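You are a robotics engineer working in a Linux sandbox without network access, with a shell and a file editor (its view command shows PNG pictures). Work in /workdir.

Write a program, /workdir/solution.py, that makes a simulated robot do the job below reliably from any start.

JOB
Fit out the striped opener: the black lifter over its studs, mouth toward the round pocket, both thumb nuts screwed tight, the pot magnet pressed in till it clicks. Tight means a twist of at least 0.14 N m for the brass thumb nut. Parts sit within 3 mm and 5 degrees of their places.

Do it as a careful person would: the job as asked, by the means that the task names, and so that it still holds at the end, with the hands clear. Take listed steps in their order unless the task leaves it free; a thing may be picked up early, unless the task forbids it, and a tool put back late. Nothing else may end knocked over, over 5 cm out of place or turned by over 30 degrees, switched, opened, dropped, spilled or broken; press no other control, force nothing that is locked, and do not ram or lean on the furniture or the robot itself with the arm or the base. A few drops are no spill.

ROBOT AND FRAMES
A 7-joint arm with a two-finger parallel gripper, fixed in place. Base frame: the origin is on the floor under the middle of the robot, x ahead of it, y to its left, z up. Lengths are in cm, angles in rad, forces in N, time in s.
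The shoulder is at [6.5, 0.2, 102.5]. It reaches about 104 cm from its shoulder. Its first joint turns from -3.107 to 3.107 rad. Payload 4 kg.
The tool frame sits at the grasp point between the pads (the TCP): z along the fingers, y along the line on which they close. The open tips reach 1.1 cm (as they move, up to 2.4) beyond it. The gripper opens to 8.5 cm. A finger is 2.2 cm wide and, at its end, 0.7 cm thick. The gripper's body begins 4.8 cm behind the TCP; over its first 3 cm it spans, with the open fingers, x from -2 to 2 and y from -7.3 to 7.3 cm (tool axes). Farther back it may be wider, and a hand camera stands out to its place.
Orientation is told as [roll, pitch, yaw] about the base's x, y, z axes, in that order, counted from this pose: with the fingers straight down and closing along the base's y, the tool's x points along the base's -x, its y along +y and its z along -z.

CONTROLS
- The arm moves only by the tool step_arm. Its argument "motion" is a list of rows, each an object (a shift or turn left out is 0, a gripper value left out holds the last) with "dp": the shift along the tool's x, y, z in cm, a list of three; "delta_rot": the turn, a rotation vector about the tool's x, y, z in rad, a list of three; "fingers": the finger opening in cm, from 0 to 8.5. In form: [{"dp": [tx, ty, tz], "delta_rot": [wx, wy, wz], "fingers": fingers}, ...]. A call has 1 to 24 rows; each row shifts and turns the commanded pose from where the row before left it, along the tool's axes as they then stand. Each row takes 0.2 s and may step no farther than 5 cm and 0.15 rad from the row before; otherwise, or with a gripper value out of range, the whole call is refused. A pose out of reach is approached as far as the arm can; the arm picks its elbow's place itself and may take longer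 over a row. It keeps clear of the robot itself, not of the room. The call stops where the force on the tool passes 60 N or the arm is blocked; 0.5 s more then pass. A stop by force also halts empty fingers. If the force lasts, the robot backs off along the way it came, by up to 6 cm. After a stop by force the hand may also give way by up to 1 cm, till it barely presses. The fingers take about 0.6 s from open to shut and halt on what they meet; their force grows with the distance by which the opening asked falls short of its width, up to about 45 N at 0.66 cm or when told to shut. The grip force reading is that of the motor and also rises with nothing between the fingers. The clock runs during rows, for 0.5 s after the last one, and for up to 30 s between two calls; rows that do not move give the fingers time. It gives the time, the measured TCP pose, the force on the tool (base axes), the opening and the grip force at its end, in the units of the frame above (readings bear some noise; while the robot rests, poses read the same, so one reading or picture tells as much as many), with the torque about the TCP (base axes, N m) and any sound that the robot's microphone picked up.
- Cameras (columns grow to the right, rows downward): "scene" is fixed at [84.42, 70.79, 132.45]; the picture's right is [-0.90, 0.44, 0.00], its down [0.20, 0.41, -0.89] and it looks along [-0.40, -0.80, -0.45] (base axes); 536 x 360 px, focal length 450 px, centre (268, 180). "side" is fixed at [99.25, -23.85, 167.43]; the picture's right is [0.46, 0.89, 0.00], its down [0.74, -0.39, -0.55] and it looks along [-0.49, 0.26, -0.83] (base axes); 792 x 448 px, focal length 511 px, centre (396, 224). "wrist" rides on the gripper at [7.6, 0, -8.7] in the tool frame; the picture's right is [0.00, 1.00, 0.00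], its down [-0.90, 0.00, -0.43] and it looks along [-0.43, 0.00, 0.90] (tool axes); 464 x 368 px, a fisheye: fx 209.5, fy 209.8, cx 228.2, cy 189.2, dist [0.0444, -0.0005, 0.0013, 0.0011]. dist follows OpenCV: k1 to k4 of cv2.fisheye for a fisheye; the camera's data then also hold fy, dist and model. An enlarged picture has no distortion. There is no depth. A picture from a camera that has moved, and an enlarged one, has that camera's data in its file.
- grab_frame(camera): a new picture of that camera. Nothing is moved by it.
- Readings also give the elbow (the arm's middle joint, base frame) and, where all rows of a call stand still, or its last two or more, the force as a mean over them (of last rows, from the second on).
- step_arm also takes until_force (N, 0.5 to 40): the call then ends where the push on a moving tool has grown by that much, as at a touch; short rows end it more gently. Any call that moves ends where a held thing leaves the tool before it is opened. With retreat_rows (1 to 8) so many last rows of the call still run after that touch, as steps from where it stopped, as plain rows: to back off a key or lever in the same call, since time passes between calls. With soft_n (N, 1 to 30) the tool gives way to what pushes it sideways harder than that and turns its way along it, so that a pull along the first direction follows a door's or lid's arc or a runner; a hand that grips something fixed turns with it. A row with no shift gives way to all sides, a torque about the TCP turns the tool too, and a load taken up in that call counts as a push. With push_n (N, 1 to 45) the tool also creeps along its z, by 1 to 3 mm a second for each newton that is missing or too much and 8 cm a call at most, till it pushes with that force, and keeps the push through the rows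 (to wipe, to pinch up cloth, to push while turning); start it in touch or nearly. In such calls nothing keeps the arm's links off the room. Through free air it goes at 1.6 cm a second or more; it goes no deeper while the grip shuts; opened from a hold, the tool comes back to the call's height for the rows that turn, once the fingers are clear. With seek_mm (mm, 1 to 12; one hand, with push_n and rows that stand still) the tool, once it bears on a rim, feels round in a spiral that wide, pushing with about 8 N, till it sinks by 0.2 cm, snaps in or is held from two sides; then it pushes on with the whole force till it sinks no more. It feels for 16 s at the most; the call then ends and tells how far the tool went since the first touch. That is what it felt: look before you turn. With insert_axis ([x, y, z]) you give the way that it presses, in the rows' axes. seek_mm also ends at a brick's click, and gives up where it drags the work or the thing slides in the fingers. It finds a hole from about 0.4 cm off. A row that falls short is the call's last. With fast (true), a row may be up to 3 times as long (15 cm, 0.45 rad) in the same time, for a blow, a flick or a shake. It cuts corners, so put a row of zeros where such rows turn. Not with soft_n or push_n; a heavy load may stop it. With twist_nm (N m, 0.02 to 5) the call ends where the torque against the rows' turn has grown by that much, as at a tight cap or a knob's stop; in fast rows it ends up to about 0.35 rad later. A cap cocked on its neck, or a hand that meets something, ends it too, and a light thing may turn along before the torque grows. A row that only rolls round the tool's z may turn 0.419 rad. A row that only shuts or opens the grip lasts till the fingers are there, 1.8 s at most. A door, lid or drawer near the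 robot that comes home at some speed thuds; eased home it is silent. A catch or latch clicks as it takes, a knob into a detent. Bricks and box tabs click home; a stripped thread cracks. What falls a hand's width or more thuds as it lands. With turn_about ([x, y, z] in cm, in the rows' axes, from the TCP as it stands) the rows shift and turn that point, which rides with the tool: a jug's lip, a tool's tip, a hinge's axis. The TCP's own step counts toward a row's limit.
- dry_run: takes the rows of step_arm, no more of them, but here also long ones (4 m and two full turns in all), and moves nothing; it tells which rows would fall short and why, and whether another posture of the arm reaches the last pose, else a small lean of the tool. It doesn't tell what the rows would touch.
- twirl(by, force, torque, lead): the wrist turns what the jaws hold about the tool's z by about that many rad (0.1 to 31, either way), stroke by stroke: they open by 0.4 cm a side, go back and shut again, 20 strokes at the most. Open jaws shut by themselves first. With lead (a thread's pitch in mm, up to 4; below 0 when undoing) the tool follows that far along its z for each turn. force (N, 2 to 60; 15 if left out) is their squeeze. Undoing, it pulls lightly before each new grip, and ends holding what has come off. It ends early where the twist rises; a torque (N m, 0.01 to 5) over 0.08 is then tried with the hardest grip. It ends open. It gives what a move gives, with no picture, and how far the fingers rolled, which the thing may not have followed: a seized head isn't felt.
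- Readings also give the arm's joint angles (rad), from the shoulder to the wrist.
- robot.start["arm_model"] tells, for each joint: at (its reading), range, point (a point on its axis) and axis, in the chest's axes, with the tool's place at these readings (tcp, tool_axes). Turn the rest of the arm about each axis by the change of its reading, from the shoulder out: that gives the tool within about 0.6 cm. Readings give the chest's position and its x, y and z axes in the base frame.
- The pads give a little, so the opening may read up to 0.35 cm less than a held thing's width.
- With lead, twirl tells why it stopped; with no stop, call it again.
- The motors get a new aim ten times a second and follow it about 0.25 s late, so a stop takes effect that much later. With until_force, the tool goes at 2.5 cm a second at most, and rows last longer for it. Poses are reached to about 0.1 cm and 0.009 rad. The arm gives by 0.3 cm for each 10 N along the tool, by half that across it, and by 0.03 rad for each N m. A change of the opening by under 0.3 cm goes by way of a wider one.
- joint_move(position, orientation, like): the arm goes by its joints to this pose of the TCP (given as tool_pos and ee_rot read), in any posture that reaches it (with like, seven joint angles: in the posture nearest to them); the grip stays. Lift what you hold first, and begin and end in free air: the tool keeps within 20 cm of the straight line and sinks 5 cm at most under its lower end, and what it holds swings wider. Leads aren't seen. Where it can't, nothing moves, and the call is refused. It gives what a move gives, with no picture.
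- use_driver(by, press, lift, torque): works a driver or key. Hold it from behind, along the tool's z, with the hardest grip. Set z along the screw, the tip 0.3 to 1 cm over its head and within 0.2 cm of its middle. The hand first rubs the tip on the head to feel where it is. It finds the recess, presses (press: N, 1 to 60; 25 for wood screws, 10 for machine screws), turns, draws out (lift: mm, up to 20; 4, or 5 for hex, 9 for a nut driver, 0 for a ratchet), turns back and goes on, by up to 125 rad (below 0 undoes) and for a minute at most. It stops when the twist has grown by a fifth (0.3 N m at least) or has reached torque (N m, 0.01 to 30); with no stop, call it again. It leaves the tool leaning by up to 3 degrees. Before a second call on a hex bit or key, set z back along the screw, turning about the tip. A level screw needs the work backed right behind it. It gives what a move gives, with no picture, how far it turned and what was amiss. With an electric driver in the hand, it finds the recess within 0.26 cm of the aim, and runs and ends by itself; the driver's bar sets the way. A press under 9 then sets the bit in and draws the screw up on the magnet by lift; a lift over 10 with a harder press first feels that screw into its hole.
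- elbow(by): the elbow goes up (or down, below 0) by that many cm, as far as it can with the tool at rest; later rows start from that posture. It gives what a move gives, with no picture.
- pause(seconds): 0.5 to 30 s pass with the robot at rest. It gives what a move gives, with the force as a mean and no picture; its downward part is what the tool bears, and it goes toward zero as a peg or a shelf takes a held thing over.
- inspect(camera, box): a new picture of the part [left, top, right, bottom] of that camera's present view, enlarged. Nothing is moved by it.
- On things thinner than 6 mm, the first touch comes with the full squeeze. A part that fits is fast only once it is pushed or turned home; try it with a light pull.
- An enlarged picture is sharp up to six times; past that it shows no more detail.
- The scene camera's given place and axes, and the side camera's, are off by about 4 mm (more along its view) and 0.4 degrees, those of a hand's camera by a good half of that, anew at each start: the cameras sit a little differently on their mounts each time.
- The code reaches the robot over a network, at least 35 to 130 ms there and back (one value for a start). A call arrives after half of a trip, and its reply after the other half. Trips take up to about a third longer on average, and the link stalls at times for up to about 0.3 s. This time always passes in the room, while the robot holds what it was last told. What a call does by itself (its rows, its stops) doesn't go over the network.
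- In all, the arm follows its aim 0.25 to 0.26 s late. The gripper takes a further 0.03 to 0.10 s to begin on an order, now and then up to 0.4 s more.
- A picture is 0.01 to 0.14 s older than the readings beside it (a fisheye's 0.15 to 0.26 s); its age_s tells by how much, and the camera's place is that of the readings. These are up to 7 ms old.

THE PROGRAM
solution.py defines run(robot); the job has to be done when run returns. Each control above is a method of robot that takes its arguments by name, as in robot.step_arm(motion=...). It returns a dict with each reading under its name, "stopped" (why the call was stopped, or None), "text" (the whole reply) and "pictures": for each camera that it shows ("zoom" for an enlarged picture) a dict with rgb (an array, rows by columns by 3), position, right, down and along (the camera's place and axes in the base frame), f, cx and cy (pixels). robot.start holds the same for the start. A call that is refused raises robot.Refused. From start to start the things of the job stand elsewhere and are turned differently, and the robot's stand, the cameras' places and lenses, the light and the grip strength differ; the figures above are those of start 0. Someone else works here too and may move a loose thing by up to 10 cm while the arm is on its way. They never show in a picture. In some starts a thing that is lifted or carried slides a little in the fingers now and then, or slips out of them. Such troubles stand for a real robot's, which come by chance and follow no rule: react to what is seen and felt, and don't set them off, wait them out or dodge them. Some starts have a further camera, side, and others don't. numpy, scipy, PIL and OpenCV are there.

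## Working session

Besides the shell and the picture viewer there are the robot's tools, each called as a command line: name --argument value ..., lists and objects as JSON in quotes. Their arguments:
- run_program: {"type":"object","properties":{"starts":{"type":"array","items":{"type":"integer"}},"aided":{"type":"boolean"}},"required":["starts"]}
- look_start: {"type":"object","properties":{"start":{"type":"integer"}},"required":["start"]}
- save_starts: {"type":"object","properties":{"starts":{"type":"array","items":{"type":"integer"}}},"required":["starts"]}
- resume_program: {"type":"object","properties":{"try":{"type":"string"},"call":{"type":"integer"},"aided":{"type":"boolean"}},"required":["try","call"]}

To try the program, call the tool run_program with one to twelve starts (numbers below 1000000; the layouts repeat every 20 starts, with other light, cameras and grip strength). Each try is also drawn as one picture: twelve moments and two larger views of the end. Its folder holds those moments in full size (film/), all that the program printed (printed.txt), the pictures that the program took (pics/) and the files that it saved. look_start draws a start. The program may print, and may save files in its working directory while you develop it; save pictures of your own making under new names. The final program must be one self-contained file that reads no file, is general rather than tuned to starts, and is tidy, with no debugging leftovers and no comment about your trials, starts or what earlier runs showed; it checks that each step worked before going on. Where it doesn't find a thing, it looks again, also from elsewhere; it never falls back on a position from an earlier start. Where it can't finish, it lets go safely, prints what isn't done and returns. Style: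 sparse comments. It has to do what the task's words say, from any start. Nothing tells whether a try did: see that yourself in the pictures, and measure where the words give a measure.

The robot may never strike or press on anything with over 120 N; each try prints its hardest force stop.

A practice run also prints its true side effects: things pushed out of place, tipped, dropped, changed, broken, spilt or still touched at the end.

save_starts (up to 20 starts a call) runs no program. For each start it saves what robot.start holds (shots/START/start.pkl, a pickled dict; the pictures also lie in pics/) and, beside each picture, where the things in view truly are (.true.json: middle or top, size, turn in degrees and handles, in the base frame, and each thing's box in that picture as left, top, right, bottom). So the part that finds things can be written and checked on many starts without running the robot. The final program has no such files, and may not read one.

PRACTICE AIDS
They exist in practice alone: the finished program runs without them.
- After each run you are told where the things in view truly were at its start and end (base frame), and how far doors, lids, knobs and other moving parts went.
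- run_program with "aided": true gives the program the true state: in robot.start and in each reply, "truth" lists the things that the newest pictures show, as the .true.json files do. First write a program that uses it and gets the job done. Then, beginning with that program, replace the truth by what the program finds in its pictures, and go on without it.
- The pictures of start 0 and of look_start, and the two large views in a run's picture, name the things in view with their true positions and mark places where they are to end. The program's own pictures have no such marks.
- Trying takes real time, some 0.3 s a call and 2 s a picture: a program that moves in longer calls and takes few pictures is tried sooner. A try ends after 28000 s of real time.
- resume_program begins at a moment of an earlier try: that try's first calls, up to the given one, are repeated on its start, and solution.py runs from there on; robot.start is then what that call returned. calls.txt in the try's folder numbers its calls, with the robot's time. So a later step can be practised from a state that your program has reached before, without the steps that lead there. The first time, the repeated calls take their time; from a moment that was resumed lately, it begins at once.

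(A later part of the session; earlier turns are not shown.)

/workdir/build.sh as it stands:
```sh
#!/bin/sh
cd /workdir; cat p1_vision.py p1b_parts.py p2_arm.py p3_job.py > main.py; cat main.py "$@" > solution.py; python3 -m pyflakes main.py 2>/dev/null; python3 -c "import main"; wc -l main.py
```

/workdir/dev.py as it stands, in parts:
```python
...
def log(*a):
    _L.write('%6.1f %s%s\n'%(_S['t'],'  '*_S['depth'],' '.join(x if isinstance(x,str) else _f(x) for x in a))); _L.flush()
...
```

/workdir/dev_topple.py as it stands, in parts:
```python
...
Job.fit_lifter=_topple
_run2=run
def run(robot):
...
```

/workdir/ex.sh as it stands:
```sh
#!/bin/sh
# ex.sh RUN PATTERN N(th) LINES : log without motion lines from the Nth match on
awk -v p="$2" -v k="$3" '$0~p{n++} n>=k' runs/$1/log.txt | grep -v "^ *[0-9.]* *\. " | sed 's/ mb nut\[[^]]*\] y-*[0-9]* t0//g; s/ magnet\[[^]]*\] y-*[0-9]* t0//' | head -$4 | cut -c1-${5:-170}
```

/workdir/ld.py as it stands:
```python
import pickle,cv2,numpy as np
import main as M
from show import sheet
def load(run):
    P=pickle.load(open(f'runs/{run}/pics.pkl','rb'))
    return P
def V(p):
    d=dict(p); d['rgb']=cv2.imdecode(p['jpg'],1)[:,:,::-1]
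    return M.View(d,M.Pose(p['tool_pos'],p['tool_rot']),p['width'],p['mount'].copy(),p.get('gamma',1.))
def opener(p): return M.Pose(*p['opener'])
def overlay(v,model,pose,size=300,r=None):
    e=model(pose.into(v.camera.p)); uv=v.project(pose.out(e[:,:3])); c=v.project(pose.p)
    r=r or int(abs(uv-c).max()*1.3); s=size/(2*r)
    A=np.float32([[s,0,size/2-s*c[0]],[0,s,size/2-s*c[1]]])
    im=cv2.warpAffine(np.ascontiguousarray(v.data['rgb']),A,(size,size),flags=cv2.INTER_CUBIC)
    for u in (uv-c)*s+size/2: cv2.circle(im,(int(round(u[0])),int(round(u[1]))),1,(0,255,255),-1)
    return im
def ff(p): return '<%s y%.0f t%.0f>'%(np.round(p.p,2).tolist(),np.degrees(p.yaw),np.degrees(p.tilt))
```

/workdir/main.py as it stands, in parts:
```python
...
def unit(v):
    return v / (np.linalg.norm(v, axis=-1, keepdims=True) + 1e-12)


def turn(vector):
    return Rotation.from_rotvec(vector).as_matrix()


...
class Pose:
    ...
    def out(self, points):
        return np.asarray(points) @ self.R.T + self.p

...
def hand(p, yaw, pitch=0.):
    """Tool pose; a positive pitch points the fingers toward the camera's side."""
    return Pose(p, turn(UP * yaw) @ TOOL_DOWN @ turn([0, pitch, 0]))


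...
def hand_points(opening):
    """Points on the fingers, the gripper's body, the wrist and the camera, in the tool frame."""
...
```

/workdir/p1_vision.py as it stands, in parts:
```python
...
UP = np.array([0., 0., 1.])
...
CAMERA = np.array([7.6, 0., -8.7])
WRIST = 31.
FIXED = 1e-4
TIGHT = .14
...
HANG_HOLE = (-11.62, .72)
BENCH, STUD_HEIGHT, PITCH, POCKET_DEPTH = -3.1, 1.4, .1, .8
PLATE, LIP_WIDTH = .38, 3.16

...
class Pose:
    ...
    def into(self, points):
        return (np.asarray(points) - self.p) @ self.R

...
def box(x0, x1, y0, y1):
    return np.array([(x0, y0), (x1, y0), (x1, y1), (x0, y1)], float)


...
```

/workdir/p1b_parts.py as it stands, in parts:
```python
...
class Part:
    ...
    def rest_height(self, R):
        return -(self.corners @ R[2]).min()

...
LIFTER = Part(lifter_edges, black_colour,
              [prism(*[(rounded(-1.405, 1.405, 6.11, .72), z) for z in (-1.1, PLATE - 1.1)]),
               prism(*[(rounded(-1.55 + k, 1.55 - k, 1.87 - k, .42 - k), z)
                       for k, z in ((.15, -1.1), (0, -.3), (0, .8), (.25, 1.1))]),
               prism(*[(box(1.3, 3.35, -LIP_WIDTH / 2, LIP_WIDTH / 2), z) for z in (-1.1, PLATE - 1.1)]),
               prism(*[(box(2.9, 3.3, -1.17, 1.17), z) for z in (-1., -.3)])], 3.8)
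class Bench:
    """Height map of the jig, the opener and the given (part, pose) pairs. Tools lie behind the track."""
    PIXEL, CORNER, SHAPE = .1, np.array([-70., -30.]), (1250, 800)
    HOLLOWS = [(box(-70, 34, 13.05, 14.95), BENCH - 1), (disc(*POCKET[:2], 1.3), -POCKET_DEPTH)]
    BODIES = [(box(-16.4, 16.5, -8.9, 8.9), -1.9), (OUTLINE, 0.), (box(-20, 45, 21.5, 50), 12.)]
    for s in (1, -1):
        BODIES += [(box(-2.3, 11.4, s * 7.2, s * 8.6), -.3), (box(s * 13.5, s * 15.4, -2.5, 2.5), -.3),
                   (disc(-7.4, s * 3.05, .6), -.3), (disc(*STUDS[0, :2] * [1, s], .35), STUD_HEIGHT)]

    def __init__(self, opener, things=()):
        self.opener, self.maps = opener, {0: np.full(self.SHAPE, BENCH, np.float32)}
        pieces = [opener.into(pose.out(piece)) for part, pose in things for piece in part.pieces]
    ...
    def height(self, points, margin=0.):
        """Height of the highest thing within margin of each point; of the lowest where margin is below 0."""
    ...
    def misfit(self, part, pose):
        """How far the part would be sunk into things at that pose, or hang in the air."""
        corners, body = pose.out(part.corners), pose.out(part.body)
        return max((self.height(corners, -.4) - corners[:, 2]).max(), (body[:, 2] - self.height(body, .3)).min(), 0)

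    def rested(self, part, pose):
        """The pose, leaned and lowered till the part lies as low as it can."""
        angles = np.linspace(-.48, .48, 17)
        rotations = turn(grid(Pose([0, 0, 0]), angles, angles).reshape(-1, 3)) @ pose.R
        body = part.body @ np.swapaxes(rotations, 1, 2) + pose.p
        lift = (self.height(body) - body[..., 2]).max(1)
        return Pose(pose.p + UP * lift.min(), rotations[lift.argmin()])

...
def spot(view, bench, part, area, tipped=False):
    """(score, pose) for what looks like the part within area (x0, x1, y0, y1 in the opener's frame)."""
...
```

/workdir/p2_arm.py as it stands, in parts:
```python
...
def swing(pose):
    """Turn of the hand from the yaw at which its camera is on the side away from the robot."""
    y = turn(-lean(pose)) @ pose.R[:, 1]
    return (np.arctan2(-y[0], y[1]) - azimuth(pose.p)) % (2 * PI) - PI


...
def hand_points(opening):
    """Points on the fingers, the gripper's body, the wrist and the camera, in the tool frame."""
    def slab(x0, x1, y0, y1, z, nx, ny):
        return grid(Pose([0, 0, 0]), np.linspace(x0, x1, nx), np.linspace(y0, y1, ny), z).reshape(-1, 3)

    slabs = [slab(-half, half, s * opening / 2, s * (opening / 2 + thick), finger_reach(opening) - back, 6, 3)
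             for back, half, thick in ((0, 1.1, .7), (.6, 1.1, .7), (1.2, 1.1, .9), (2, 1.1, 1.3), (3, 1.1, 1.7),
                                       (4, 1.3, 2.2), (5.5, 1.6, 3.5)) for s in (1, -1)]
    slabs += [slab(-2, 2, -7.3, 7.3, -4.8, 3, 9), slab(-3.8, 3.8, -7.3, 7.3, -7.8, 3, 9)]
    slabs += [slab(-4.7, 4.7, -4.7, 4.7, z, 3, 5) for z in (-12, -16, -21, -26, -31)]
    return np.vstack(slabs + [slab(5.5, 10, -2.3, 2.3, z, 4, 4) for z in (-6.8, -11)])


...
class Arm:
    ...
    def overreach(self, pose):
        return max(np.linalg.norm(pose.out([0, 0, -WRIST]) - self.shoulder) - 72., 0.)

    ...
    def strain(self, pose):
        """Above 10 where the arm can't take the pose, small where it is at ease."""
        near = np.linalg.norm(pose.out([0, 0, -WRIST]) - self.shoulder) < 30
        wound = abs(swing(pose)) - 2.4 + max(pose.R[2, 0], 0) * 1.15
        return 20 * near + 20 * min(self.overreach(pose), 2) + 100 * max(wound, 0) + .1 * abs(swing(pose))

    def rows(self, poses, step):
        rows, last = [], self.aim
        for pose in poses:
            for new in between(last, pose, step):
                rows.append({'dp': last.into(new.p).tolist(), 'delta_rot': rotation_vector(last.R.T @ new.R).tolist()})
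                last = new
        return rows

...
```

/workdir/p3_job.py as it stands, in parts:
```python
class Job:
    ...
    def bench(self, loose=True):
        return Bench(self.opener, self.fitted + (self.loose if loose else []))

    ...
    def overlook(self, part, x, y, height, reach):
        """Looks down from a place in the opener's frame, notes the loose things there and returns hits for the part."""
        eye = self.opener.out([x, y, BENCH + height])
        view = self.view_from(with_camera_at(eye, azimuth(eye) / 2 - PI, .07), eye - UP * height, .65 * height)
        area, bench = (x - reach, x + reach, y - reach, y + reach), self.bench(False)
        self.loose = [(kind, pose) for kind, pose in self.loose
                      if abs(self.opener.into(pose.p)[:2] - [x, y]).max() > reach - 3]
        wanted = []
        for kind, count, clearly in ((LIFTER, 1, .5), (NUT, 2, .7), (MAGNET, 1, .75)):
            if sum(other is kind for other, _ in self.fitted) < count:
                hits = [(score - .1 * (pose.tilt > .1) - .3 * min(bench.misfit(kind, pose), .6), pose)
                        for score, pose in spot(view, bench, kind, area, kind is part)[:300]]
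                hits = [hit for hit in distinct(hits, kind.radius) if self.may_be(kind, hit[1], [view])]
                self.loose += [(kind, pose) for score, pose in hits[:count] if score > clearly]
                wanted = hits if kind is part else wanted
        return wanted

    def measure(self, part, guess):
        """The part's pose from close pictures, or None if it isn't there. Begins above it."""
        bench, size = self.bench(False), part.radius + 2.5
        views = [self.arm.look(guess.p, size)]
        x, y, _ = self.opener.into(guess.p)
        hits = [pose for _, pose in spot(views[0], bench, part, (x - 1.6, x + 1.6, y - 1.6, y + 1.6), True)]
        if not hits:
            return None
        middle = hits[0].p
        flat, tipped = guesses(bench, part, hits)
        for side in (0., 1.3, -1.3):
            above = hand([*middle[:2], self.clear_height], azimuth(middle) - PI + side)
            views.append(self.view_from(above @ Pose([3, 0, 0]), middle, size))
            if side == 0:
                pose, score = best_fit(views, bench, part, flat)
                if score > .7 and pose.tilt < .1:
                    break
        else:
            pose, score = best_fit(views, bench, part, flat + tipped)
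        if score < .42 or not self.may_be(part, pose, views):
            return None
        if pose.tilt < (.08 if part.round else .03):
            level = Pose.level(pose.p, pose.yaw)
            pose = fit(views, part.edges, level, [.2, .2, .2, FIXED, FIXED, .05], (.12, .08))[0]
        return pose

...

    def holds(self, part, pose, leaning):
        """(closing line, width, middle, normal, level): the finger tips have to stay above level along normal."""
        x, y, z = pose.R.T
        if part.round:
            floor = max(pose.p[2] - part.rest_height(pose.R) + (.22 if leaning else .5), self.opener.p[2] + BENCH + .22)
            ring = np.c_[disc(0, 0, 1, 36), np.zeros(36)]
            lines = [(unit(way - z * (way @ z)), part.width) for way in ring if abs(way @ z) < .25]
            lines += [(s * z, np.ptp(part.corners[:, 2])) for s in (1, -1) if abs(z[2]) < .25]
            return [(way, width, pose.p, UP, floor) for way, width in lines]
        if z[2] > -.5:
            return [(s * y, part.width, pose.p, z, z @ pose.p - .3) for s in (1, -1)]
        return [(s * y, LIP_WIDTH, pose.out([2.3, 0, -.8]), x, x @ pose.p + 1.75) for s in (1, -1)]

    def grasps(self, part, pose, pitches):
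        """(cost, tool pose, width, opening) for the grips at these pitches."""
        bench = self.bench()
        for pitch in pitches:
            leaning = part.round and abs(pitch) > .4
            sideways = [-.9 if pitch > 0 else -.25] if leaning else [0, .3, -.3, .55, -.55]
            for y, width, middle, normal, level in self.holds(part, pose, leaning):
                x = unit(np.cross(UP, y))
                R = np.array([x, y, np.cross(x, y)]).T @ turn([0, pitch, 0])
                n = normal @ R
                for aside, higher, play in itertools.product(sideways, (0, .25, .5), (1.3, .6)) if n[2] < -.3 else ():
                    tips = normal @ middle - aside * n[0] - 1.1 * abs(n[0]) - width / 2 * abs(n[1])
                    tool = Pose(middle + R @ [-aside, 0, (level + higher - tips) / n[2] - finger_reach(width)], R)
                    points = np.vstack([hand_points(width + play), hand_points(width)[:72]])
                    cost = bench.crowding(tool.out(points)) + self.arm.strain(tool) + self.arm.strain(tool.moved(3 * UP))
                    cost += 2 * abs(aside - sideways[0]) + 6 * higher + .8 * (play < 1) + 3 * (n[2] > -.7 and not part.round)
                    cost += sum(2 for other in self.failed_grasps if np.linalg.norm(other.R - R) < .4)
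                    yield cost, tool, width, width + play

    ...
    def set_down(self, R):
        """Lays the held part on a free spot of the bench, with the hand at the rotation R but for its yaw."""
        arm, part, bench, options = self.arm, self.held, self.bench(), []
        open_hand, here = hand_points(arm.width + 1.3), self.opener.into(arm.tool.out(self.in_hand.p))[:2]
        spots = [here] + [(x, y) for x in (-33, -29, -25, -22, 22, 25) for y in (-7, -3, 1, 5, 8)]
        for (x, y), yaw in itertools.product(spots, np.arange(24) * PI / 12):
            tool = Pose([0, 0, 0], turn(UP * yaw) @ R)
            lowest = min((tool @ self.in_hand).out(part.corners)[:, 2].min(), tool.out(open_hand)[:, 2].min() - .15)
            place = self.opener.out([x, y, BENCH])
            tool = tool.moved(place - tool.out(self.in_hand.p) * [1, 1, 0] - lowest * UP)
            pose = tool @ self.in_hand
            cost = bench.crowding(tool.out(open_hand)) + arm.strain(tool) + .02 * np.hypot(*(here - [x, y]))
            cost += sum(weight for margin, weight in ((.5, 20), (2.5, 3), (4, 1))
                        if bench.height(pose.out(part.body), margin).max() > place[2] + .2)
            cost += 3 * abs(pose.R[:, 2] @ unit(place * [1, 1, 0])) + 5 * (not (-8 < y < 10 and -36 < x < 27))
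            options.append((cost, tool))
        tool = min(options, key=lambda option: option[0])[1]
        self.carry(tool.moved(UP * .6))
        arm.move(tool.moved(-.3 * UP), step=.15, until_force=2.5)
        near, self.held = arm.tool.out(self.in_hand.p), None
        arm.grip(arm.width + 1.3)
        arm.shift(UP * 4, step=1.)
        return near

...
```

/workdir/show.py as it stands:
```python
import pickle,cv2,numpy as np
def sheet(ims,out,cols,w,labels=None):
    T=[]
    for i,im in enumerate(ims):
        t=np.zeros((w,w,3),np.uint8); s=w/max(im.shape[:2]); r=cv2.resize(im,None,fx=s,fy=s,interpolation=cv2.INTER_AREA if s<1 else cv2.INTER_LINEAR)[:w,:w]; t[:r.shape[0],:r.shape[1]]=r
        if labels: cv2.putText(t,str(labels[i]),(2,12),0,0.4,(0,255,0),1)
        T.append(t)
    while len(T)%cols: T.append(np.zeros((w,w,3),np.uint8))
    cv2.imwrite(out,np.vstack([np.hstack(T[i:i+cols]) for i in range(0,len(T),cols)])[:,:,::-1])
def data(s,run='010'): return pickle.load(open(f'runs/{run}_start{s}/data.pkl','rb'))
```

```bash
cd /workdir; sed -n '477,490p;508,516p' runs/024_start56/log.txt | cut -c1-260
```

```text
 730.5     > pick  lifter <[55.06, -23.84, 84.11] y130.0 t179.2> <[52.28, -20.53, 86.05] y-50.3 t120.0> 3.160 4.460
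 741.1       . [52.21, -20.52, 88.82] [-0.002, 1.054, 2.274] F [-0.2, -0.1, -0.2] T [0.01, -0.01, 0.05] w 4.480 j [1.18, 2.42, -0.54, -1.18] 
 741.1       pic V119 lifter[55.7, -24.6, 84.1] y-50 t180 mb nut[60.4, 30.2, 83.8] y-151 t0 mb nut[56.2, 38.0, 83.8] y-105 t0 magnet[51.9, 22.1, 83.6] y75 t0
 741.1       < fit [V119] lifter_edges [<[55.08, -23.83, 84.09] y130.1 t179.4>, m0.68/118]
 742.4       . [52.37, -20.52, 88.83] [-0.005, 1.045, 2.271] F [0.2, -0.2, -0.4] T [-0.04, 0.01, 0.0] w 4.480 j [1.18, 2.41, -0.53, -1.18] 
 743.2       . [52.28, -20.58, 88.97] [-0.005, 1.045, 2.271] F [-0.8, 0.0, -0.2] T [0.03, 0.0, -0.01] w 4.480 j [1.18, 2.41, -0.53, -1.18] 
 744.9       . [52.29, -20.56, 86.21] [-0.003, 1.045, 2.271] F [0.7, 0.2, -0.2] T [-0.01, 0.0, 0.01] w 4.480 j [1.13, 2.41, -0.59, -1.2] 
 746.0       . [52.32, -20.53, 86.08] [-0.005, 1.045, 2.271] F [0.4, 0.6, 0.6] T [0.01, 0.0, 0.0] w 4.480 j [1.12, 2.41, -0.59, -1.21] 
 747.2       . [52.32, -20.54, 86.08] [-0.003, 1.045, 2.271] F [0.4, 0.2, 0.1] T [0.0, 0.02, 0.01] w 0.000 j [1.12, 2.41, -0.59, -1.21] 
 748.9       . [52.32, -20.54, 86.08] [-0.003, 1.045, 2.271] F [0.0, 0.0, -0.4] T [-0.03, 0.0, -0.01] w 4.460 j [1.12, 2.41, -0.59, -1.21] 
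 751.3 . [52.39, -20.48, 98.32] [-0.006, 1.043, 2.272] F [-0.3, -0.7, 0.5] T [0.0, 0.01, 0.01] w 4.460 j [1.4, 2.34, -0.26, -1.04] 
 754.5 . [52.38, -20.48, 98.31] [0.0, 0.0, 2.773] F [0.5, -0.5, -0.3] T [0.01, 0.02, 0.02] w 8.460 j [0.35, 1.38, 1.27, 0.2] 
 756.2 . [52.3, -20.58, 98.31] [0.003, 0.0, 2.772] F [0.1, -0.4, 0.5] T [-0.01, 0.02, -0.01] w 8.460 j [0.0, 1.37, 1.25, 0.05] 
 756.2 > fit_lifter  [55.06, -23.84, 84.11]
 774.1     > pick  lifter <[55.05, -23.81, 84.1] y-49.9 t178.9> <[57.54, -26.78, 86.46] y-49.9 t150.0> 3.160 4.460
 783.6       . [57.04, -26.67, 92.19] [0.037, -0.454, 2.166] F [-0.8, -0.4, 0.4] T [0.0, -0.01, -0.02] w 4.510 j [-0.2, 0.34, 2.04, -0.49] out of reach, approached as far as the arm can: row 12 (row 12: joint 6 at its end (1 is at the shoulder); short by 0.3 c
 783.6       pic V125 lifter[55.7, -24.6, 84.1] y-50 t180 mb nut[60.4, 30.2, 83.8] y-151 t0 mb nut[56.2, 38.0, 83.8] y-105 t0 magnet[51.9, 22.1, 83.6] y75 t0
 783.6       < fit [V125] lifter_edges [<[55.02, -23.79, 84.09] y-50.0 t179.7>, m0.78/132]
 785.1       . [57.21, -26.72, 90.42] [0.0, -0.475, 2.234] F [-0.2, -0.9, -0.6] T [-0.02, -0.03, -0.01] w 4.510 j [-0.08, 0.32, 2.04, -0.4] out of reach, approached as far as the arm can: row 3 (row 3: joint 6 at its end (1 is at the shoulder); short by 1.1 cm
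 786.2 . [57.08, -26.66, 91.7] [0.0, -0.471, 2.234] F [0.6, -0.6, 0.0] T [0.01, 0.0, -0.02] w 4.510 j [-0.22, 0.31, 2.06, -0.43] out of reach, approached as far as the arm can: row 2 (row 2: joint 6 at its end (1 is at the shoulder); short by 1.4 cm and 0.0 ra
 788.4 . [57.18, -26.67, 98.27] [-0.004, 0.0, 2.707] F [-0.2, -0.6, -0.2] T [0.01, -0.01, 0.0] w 8.440 j [-0.28, 1.05, 1.4, -0.07] 
 790.0 . [57.21, -26.75, 98.32] [0.002, -0.004, 2.705] F [-0.1, 0.8, -0.3] T [0.01, 0.02, -0.01] w 8.440 j [-0.0, 1.05, 1.4, 0.04] 
 790.0 > fit_lifter  [57.46, -26.7, 89.36]
```

```bash
cd /workdir; cat > t33.py <<'E'
from ld import *
import glob,re
from scipy.spatial.transform import Rotation
sh=np.array([6.5,.2,102.5]); out=[]
for f in glob.glob('runs/024_*/log.txt')+glob.glob('runs/018_*/log.txt'):
    for l in open(f):
        m=re.match(r' *[\d.]+ +\. (\[.*?\]) (\[.*?\]) F.* j (\[.*?\])(.*)',l)
        if not m: continue
        p=np.array(eval(m[1])); R=Rotation.from_euler('xyz',eval(m[2])).as_matrix()@M.TOOL_DOWN; j=eval(m[3])
        w=p-31*R[:,2]-sh; d=np.linalg.norm(w); beta=np.arccos(np.clip((d*d+31.4**2-42.1**2)/(2*31.4*d),-1,1))
        fore=M.turn(beta*M.unit(np.cross(M.UP,w)))@w/d
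        out.append((np.arccos(fore@R[:,2]),abs(j[2]),abs(j[0]),'joint 6' in m[4],d))
o=np.array(out); k=o[:,2]<.4
print(len(o),np.percentile((o[:,0]-o[:,1])[k],[1,10,50,90,99]))
print('limit hits',o[o[:,3]>0].round(2)[:25]); print('ok max',np.sort(o[o[:,3]==0][:,0])[-30::3].round(2))
E
python3 t33.py; grep -ho "out of reach.*" runs/0{17,18,24}_*/log.txt | sed 's/row [0-9]*//g; s/short by.*//' | sort | uniq -c
```

```text
5569 [-0.09979895 -0.03644087 -0.01429064 -0.00317976  0.03914491]
limit hits [[2.020e+00 2.040e+00 2.000e-01 1.000e+00 7.215e+01]
 [2.020e+00 2.040e+00 8.000e-02 1.000e+00 7.228e+01]
 [2.040e+00 2.060e+00 2.200e-01 1.000e+00 7.233e+01]
 [2.030e+00 2.050e+00 2.100e-01 1.000e+00 7.219e+01]
 [2.030e+00 2.050e+00 2.100e-01 1.000e+00 7.225e+01]
 [2.020e+00 2.040e+00 2.200e-01 1.000e+00 7.203e+01]
 [2.020e+00 2.040e+00 2.000e-01 1.000e+00 7.216e+01]
 [2.020e+00 2.050e+00 4.400e-01 1.000e+00 7.228e+01]
 [2.050e+00 2.070e+00 2.300e-01 1.000e+00 7.240e+01]
 [2.030e+00 2.050e+00 4.100e-01 1.000e+00 7.225e+01]
 [2.030e+00 2.040e+00 2.200e-01 1.000e+00 7.225e+01]
 [2.040e+00 2.060e+00 2.300e-01 1.000e+00 7.228e+01]
 [2.030e+00 2.050e+00 2.400e-01 1.000e+00 7.177e+01]
 [2.030e+00 2.050e+00 2.200e-01 1.000e+00 7.186e+01]
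 [2.020e+00 2.050e+00 2.100e-01 1.000e+00 7.181e+01]
 [2.040e+00 2.060e+00 2.100e-01 1.000e+00 7.190e+01]
 [2.030e+00 2.050e+00 2.100e-01 1.000e+00 7.173e+01]
 [2.020e+00 2.050e+00 1.000e-02 1.000e+00 7.199e+01]
 [2.030e+00 2.060e+00 0.000e+00 1.000e+00 7.216e+01]
 [2.020e+00 2.050e+00 9.000e-02 1.000e+00 7.195e+01]
 [2.030e+00 2.050e+00 1.400e-01 1.000e+00 7.213e+01]
 [2.030e+00 2.060e+00 6.000e-02 1.000e+00 7.217e+01]
 [2.030e+00 2.060e+00 6.000e-02 1.000e+00 7.207e+01]
 [2.030e+00 2.050e+00 2.000e-02 1.000e+00 7.205e+01]
 [2.020e+00 2.050e+00 1.300e-01 1.000e+00 7.205e+01]]
ok max [1.94 1.94 1.94 1.94 1.94 1.94 1.94 1.96 1.97 2.02]
     27 out of reach, approached as far as the arm can:  (: joint 4 at its end (1 is at the shoulder); 
     45 out of reach, approached as far as the arm can:  (: joint 4, 6 at its end (1 is at the shoulder); 
     34 out of reach, approached as far as the arm can:  (: joint 6 at its end (1 is at the shoulder); 
```

```bash
cd /workdir; grep -H "joint 4 at" runs/0{17,18,24}_*/log.txt | sed 's/F \[.* w / w /' | cut -c6-150 | awk 'NR%3==0'; python3 - <<'E'
s=open('p2_arm.py').read()
old=s[s.index("        near = np.linalg.norm(pose.out([0, 0, -WRIST])"):s.index("    def rows(self")]
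new='''        span = pose.out([0, 0, -WRIST]) - self.shoulder
        length = np.linalg.norm(span)
        droop = np.arccos(np.clip((length ** 2 + FOREARM ** 2 - UPPER_ARM ** 2) / (2 * length * FOREARM), -1, 1))
        forearm = turn(droop * unit(np.cross(UP, span))) @ unit(span)
        bent = np.arccos(np.clip(forearm @ pose.R[:, 2], -1, 1)) - 1.95
        wound = abs(swing(pose)) - 2.4 + max(pose.R[2, 0], 0) * 1.15
        return 20 * (length < 30) + 20 * min(self.overreach(pose), 2) + 100 * max(bent, wound, 0) + .1 * abs(swing(pose))

'''
s=s.replace(old,new); open('p2_arm.py','w').write(s)
s=open('p1_vision.py').read()
s=s.replace("WRIST = 31.\n","UPPER_ARM, FOREARM, WRIST = 42.1, 31.4, 31.\n")
s=s.replace("BENCH, STUD_HEIGHT, PITCH, POCKET_DEPTH = -3.1, 1.4, .1, .8\n","BENCH, TRACK, STUD_HEIGHT, PITCH, POCKET_DEPTH = -3.1, 14., 1.4, .1, .8\n")
open('p1_vision.py','w').write(s)
s=open('p1b_parts.py').read()
s=s.replace("box(-70, 34, 13.05, 14.95)","box(-70, 34, TRACK - .95, TRACK + .95)")
s=s.replace('''    def rested(self''','''    def doubt(self, part, pose):
        """What a find's score loses where the dark track may pass for the lifter on its back."""
        return .2 * (part is LIFTER and abs(pose.R[2, 2]) < .8 and abs(self.opener.into(pose.p)[1] - TRACK) < 2.5)

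    def rested(self''')
open('p1b_parts.py','w').write(s)
s=open('p3_job.py').read()
s=s.replace('''                hits = [(score - .1 * (pose.tilt > .1) - .3 * min(bench.misfit(kind, pose), .6), pose)
                        for score, pose in spot(view, bench, kind, area, kind is part)[:300]]
''','''                hits = [(score - .1 * (pose.tilt > .1) - .3 * min(bench.misfit(kind, pose), .6) - bench.doubt(kind, pose),
                         pose) for score, pose in spot(view, bench, kind, area, kind is part)[:300]]
''')
s=s.replace("if score < .42 or not self.may_be","if score - bench.doubt(part, pose) < .42 or not self.may_be")
s=s.replace("def holds(self, part, pose, leaning):","def holds(self, part, pose, pitch):")
s=s.replace('''            floor = max(pose.p[2] - part.rest_height(pose.R) + (.22 if leaning else .5), self.opener.p[2] + BENCH + .22)
''','''            foot = pose.p[2] - part.rest_height(pose.R)
            floor = max(foot + (.22 if abs(pitch) > .4 else .5), self.opener.p[2] + BENCH + .22)
''')
s=s.replace('''        return [(s * y, LIP_WIDTH, pose.out([2.3, 0, -.8]), x, x @ pose.p + 1.75) for s in (1, -1)]
''','''        lip = pose.out([1.75 + 1.1 * np.cos(pitch), 0, -.3])
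        return [(s * y, LIP_WIDTH, lip, x, x @ pose.p + 1.75) for s in (1, -1)]
''')
s=s.replace("self.holds(part, pose, leaning)","self.holds(part, pose, pitch)")
s=s.replace('''+ 5 * (not (-8 < y < 10 and -36 < x < 27))
''','''+ 5 * (not (-8 < y < 10 and -36 < x < 27))
            cost += .2 * max(np.hypot(*place[:2]) - 62, 0)
''')
open('p3_job.py','w').write(s)
E
./build.sh dev.py; ./ex.sh 024_start72 "> pick  lifter" 1 400 170 | grep -n "pick\|set_down\|fit_lifter\|FORCED\|< measure" | head -30
```

```text
024_start40/log.txt: 720.3   . [72.62, 20.34, 95.35] [0.005, 0.003, -2.878]  w 2.480 j [0.17, 0.02, 1.89, -0.03] out of reach, approached as far 
024_start40/log.txt: 834.6   . [72.99, 20.32, 94.96] [-0.003, 0.011, -2.88]  w 2.480 j [0.16, 0.03, 1.87, -0.03] out of reach, approached as far 
024_start40/log.txt: 955.0   . [73.05, 20.31, 94.02] [-0.002, 0.002, -2.876]  w 2.500 j [0.15, 0.03, 1.87, -0.02] out of reach, approached as far
024_start40/log.txt:1071.0   . [72.8, 20.04, 95.45] [0.007, 0.009, -2.875]  w 2.480 j [0.2, 0.04, 1.88, -0.02] out of reach, approached as far as
024_start40/log.txt:1193.1   . [73.02, 20.36, 94.17] [0.002, 0.004, -2.876]  w 2.500 j [0.16, 0.02, 1.87, -0.03] out of reach, approached as far 
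024_start40/log.txt:1309.9   . [72.89, 20.2, 94.66] [-0.004, 0.004, -2.88]  w 2.510 j [0.2, 0.04, 1.87, -0.02] out of reach, approached as far as
024_start40/log.txt:1429.3   . [73.04, 20.02, 94.12] [0.002, 0.001, -2.878]  w 2.480 j [0.18, 0.04, 1.86, -0.02] out of reach, approached as far 
024_start40/log.txt:1541.3   . [73.15, 19.85, 94.41] [-0.002, 0.005, -2.879]  w 2.470 j [0.22, 0.03, 1.87, -0.02] out of reach, approached as far
024_start61/log.txt: 962.2       . [51.72, -20.05, 89.66] [-0.009, 1.046, 2.763]  w 4.520 j [-1.5, 2.53, 1.52, -1.76] out of reach, approached as
1184 main.py
1:  89.7 > pick  lifter <[46.47, -9.11, 84.1] y142.2 t0.0> <[45.37, -8.25, 86.53] y142.2 t150.0> 3.800 5.100
6: 103.9 < pick None
7: 103.9 > set_down  [[-0.5, 0.0, -0.87], [0.0, 1.0, 0.0], [0.87, 0.0, -0.5]]
8: 119.9 < set_down [47.45, -11.43, 85.15]
9: 127.2 > fit_lifter  [47.45, -11.43, 85.15]
20: 144.1     < measure <[47.39, -11.14, 84.64] y177.1 t90.0>
23: 144.1     > pick  lifter <[47.39, -11.14, 84.64] y177.1 t90.0> <[47.39, -8.96, 85.9] y-90.1 t120.0> 3.800 5.100
26: 164.3 > fit_lifter  [47.39, -11.14, 84.64]
37: 181.6     < measure <[47.4, -11.15, 84.62] y87.3 t90.3>
40: 181.6     > pick  lifter <[47.4, -11.15, 84.62] y87.3 t90.3> <[47.4, -8.97, 85.89] y-90.0 t120.0> 3.800 5.100
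43: 201.4 > fit_lifter  [47.4, -11.15, 84.62]
54: 218.3     < measure <[47.39, -11.15, 84.59] y-86.0 t89.7>
57: 218.3     > pick  lifter <[47.39, -11.15, 84.59] y-86.0 t89.7> <[47.39, -9.39, 87.64] y90.1 t150.0> 3.800 5.100
62: 237.2     < pick None
63: 237.2     > set_down  [[-0.5, 0.0, -0.87], [0.0, 1.0, 0.0], [0.87, 0.0, -0.5]]
64: 251.4     < set_down [47.34, -11.13, 84.16]
74: 266.1     < measure <[47.27, -11.07, 84.14] y105.4 t0.0>
76: 266.1   > pick  lifter <[47.27, -11.07, 84.14] y105.4 t0.0> <[47.27, -11.07, 86.07] y-74.6 t180.0> 3.800 5.100
81: 275.6   < pick None
83: 275.6     FORCED DROP lifter 16
84: 285.7 > fit_lifter  [51.59, 0.02, 92.84]
97: 309.5     < measure <[49.7, -4.41, 85.04] y-124.4 t11.9>
99: 309.5   > pick  lifter <[49.7, -4.41, 85.04] y-124.4 t11.9> <[49.61, -4.95, 86.98] y55.1 t164.3> 3.800 5.100
104: 329.0   < pick None
121: 350.5 < fit_lifter None
137: 374.4     < measure <[52.49, 33.69, 83.84] y-3.8 t0.0>
139: 374.4   > pick  thumb nut <[52.49, 33.69, 83.84] y-3.8 t0.0> <[52.49, 33.69, 85.88] y30.0 t180.0> 2.150 3.450
144: 385.7   < pick None
146: 385.7     FORCED DROP thumb nut 11
158: 410.7     < measure <[54.93, 22.96, 87.11] y-158.8 t89.6>
```

```bash
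cd /workdir; awk '$1>=144 && $1<=165' runs/024_start72/log.txt | cut -c1-250 | tail -12; python3 -c "
from ld import *
P=load('024_start72'); print(ff(opener(P[20])))
b=M.Bench(opener(P[20])); t=M.hand([47.39,-8.96,85.9],np.radians(-90.1+180),M.PI/3); print(t.R.round(2)); pts=t.out(M.hand_points(5.1)); c=pts[:,2]-b.height(pts); i=np.argsort(c)[:8]; print(np.c_[M.hand_points(5.1)[i],pts[i],c[i]].round(2))
"
```

```text
 144.1     > pick  lifter <[47.39, -11.14, 84.64] y177.1 t90.0> <[47.39, -8.96, 85.9] y-90.1 t120.0> 3.800 5.100
 152.0       . [47.2, -8.95, 89.47] [-0.002, 1.046, 1.572] F [0.2, 0.5, 0.8] T [-0.01, 0.04, 0.0] w 5.120 j [0.44, 1.87, 1.08, -2.46] 
 152.0       pic V20 lifter[47.4, -11.2, 85.5] y-90 t90 mb nut[52.5, 33.6, 83.8] y159 t0 mb nut[42.4, 10.8, 83.8] y-172 t0 magnet[54.5, 43.9, 83.6] y-51 t0
 152.0       < fit [V20] lifter_edges [<[47.43, -11.15, 84.64] y114.7 t90.1>, m0.76/65]
 153.0       . [47.53, -9.03, 89.48] [-0.002, 1.044, 1.571] F [-1.2, -0.4, 0.3] T [0.01, 0.0, -0.05] w 5.120 j [0.44, 1.86, 1.08, -2.46] 
 153.8       . [47.45, -8.94, 89.47] [-0.002, 1.044, 1.573] F [0.4, -0.1, 0.2] T [0.01, -0.01, 0.03] w 5.120 j [0.44, 1.86, 1.08, -2.46] 
 156.0       . [47.57, -8.93, 86.47] [-0.003, 1.04, 1.572] F [0.6, -0.3, 0.9] T [0.09, 0.01, 0.01] w 5.120 j [0.41, 1.86, 1.04, -2.51] stopped in row 6: the force on the tool changed by as much as was asked; the commanded pose now lies on the row's l
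 158.1 . [47.61, -8.9, 98.28] [-0.004, 1.042, 1.571] F [-0.7, 0.4, 0.0] T [0.02, -0.01, 0.01] w 5.120 j [0.45, 1.81, 1.25, -2.3] 
 162.9 . [47.58, -8.85, 98.28] [0.005, 0.003, 2.953] F [0.7, -0.4, 0.4] T [0.01, 0.03, 0.05] w 8.520 j [0.0, 1.66, 1.14, 0.02] 
 164.3 . [47.56, -8.91, 98.33] [0.0, -0.004, 2.951] F [0.2, -0.3, 0.1] T [-0.01, 0.0, 0.0] w 8.520 j [-0.26, 1.65, 1.15, -0.07] 
 164.3 > fit_lifter  [47.39, -11.14, 84.64]
 164.3   > locate  lifter [47.39, -11.14, 84.64]
<[54.47, 13.62, 86.11] y-90 t0>
[[-0.   -1.   -0.  ]
 [-0.5   0.   -0.87]
 [ 0.87  0.   -0.5 ]]
[[ -3.8   -5.48  -7.8   52.88  -0.31  86.51   0.4 ]
 [ -3.8   -7.3   -7.8   54.71  -0.32  86.51   0.4 ]
 [ -1.1    2.55   2.03  44.84 -10.17  83.93   0.92]
 [ -1.1    2.9    2.03  44.49 -10.17  83.93   0.92]
 [ -1.1   -2.55   2.03  49.94 -10.17  83.93   0.92]
 [ -1.1   -3.25   2.03  50.64 -10.18  83.93   0.92]
 [ -1.1    3.25   2.03  44.14 -10.16  83.93   0.92]
 [ -1.1   -2.9    2.03  50.29 -10.18  83.93   0.92]]
```

```bash
cd /workdir; sed -i 's/slab(-3.8, 3.8, -7.3, 7.3, -7.8, 3, 9)/slab(-4.4, 4.4, -7.3, 7.3, -7.8, 3, 9)/' p2_arm.py; python3 - <<'E'
s=open('dev_topple.py').read()
s=s[:s.index('_run2=run')]
open('dev_topple.py','w').write(s)
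E
./build.sh dev.py dev_drop.py dev_topple.py
```

```text
1184 main.py
```

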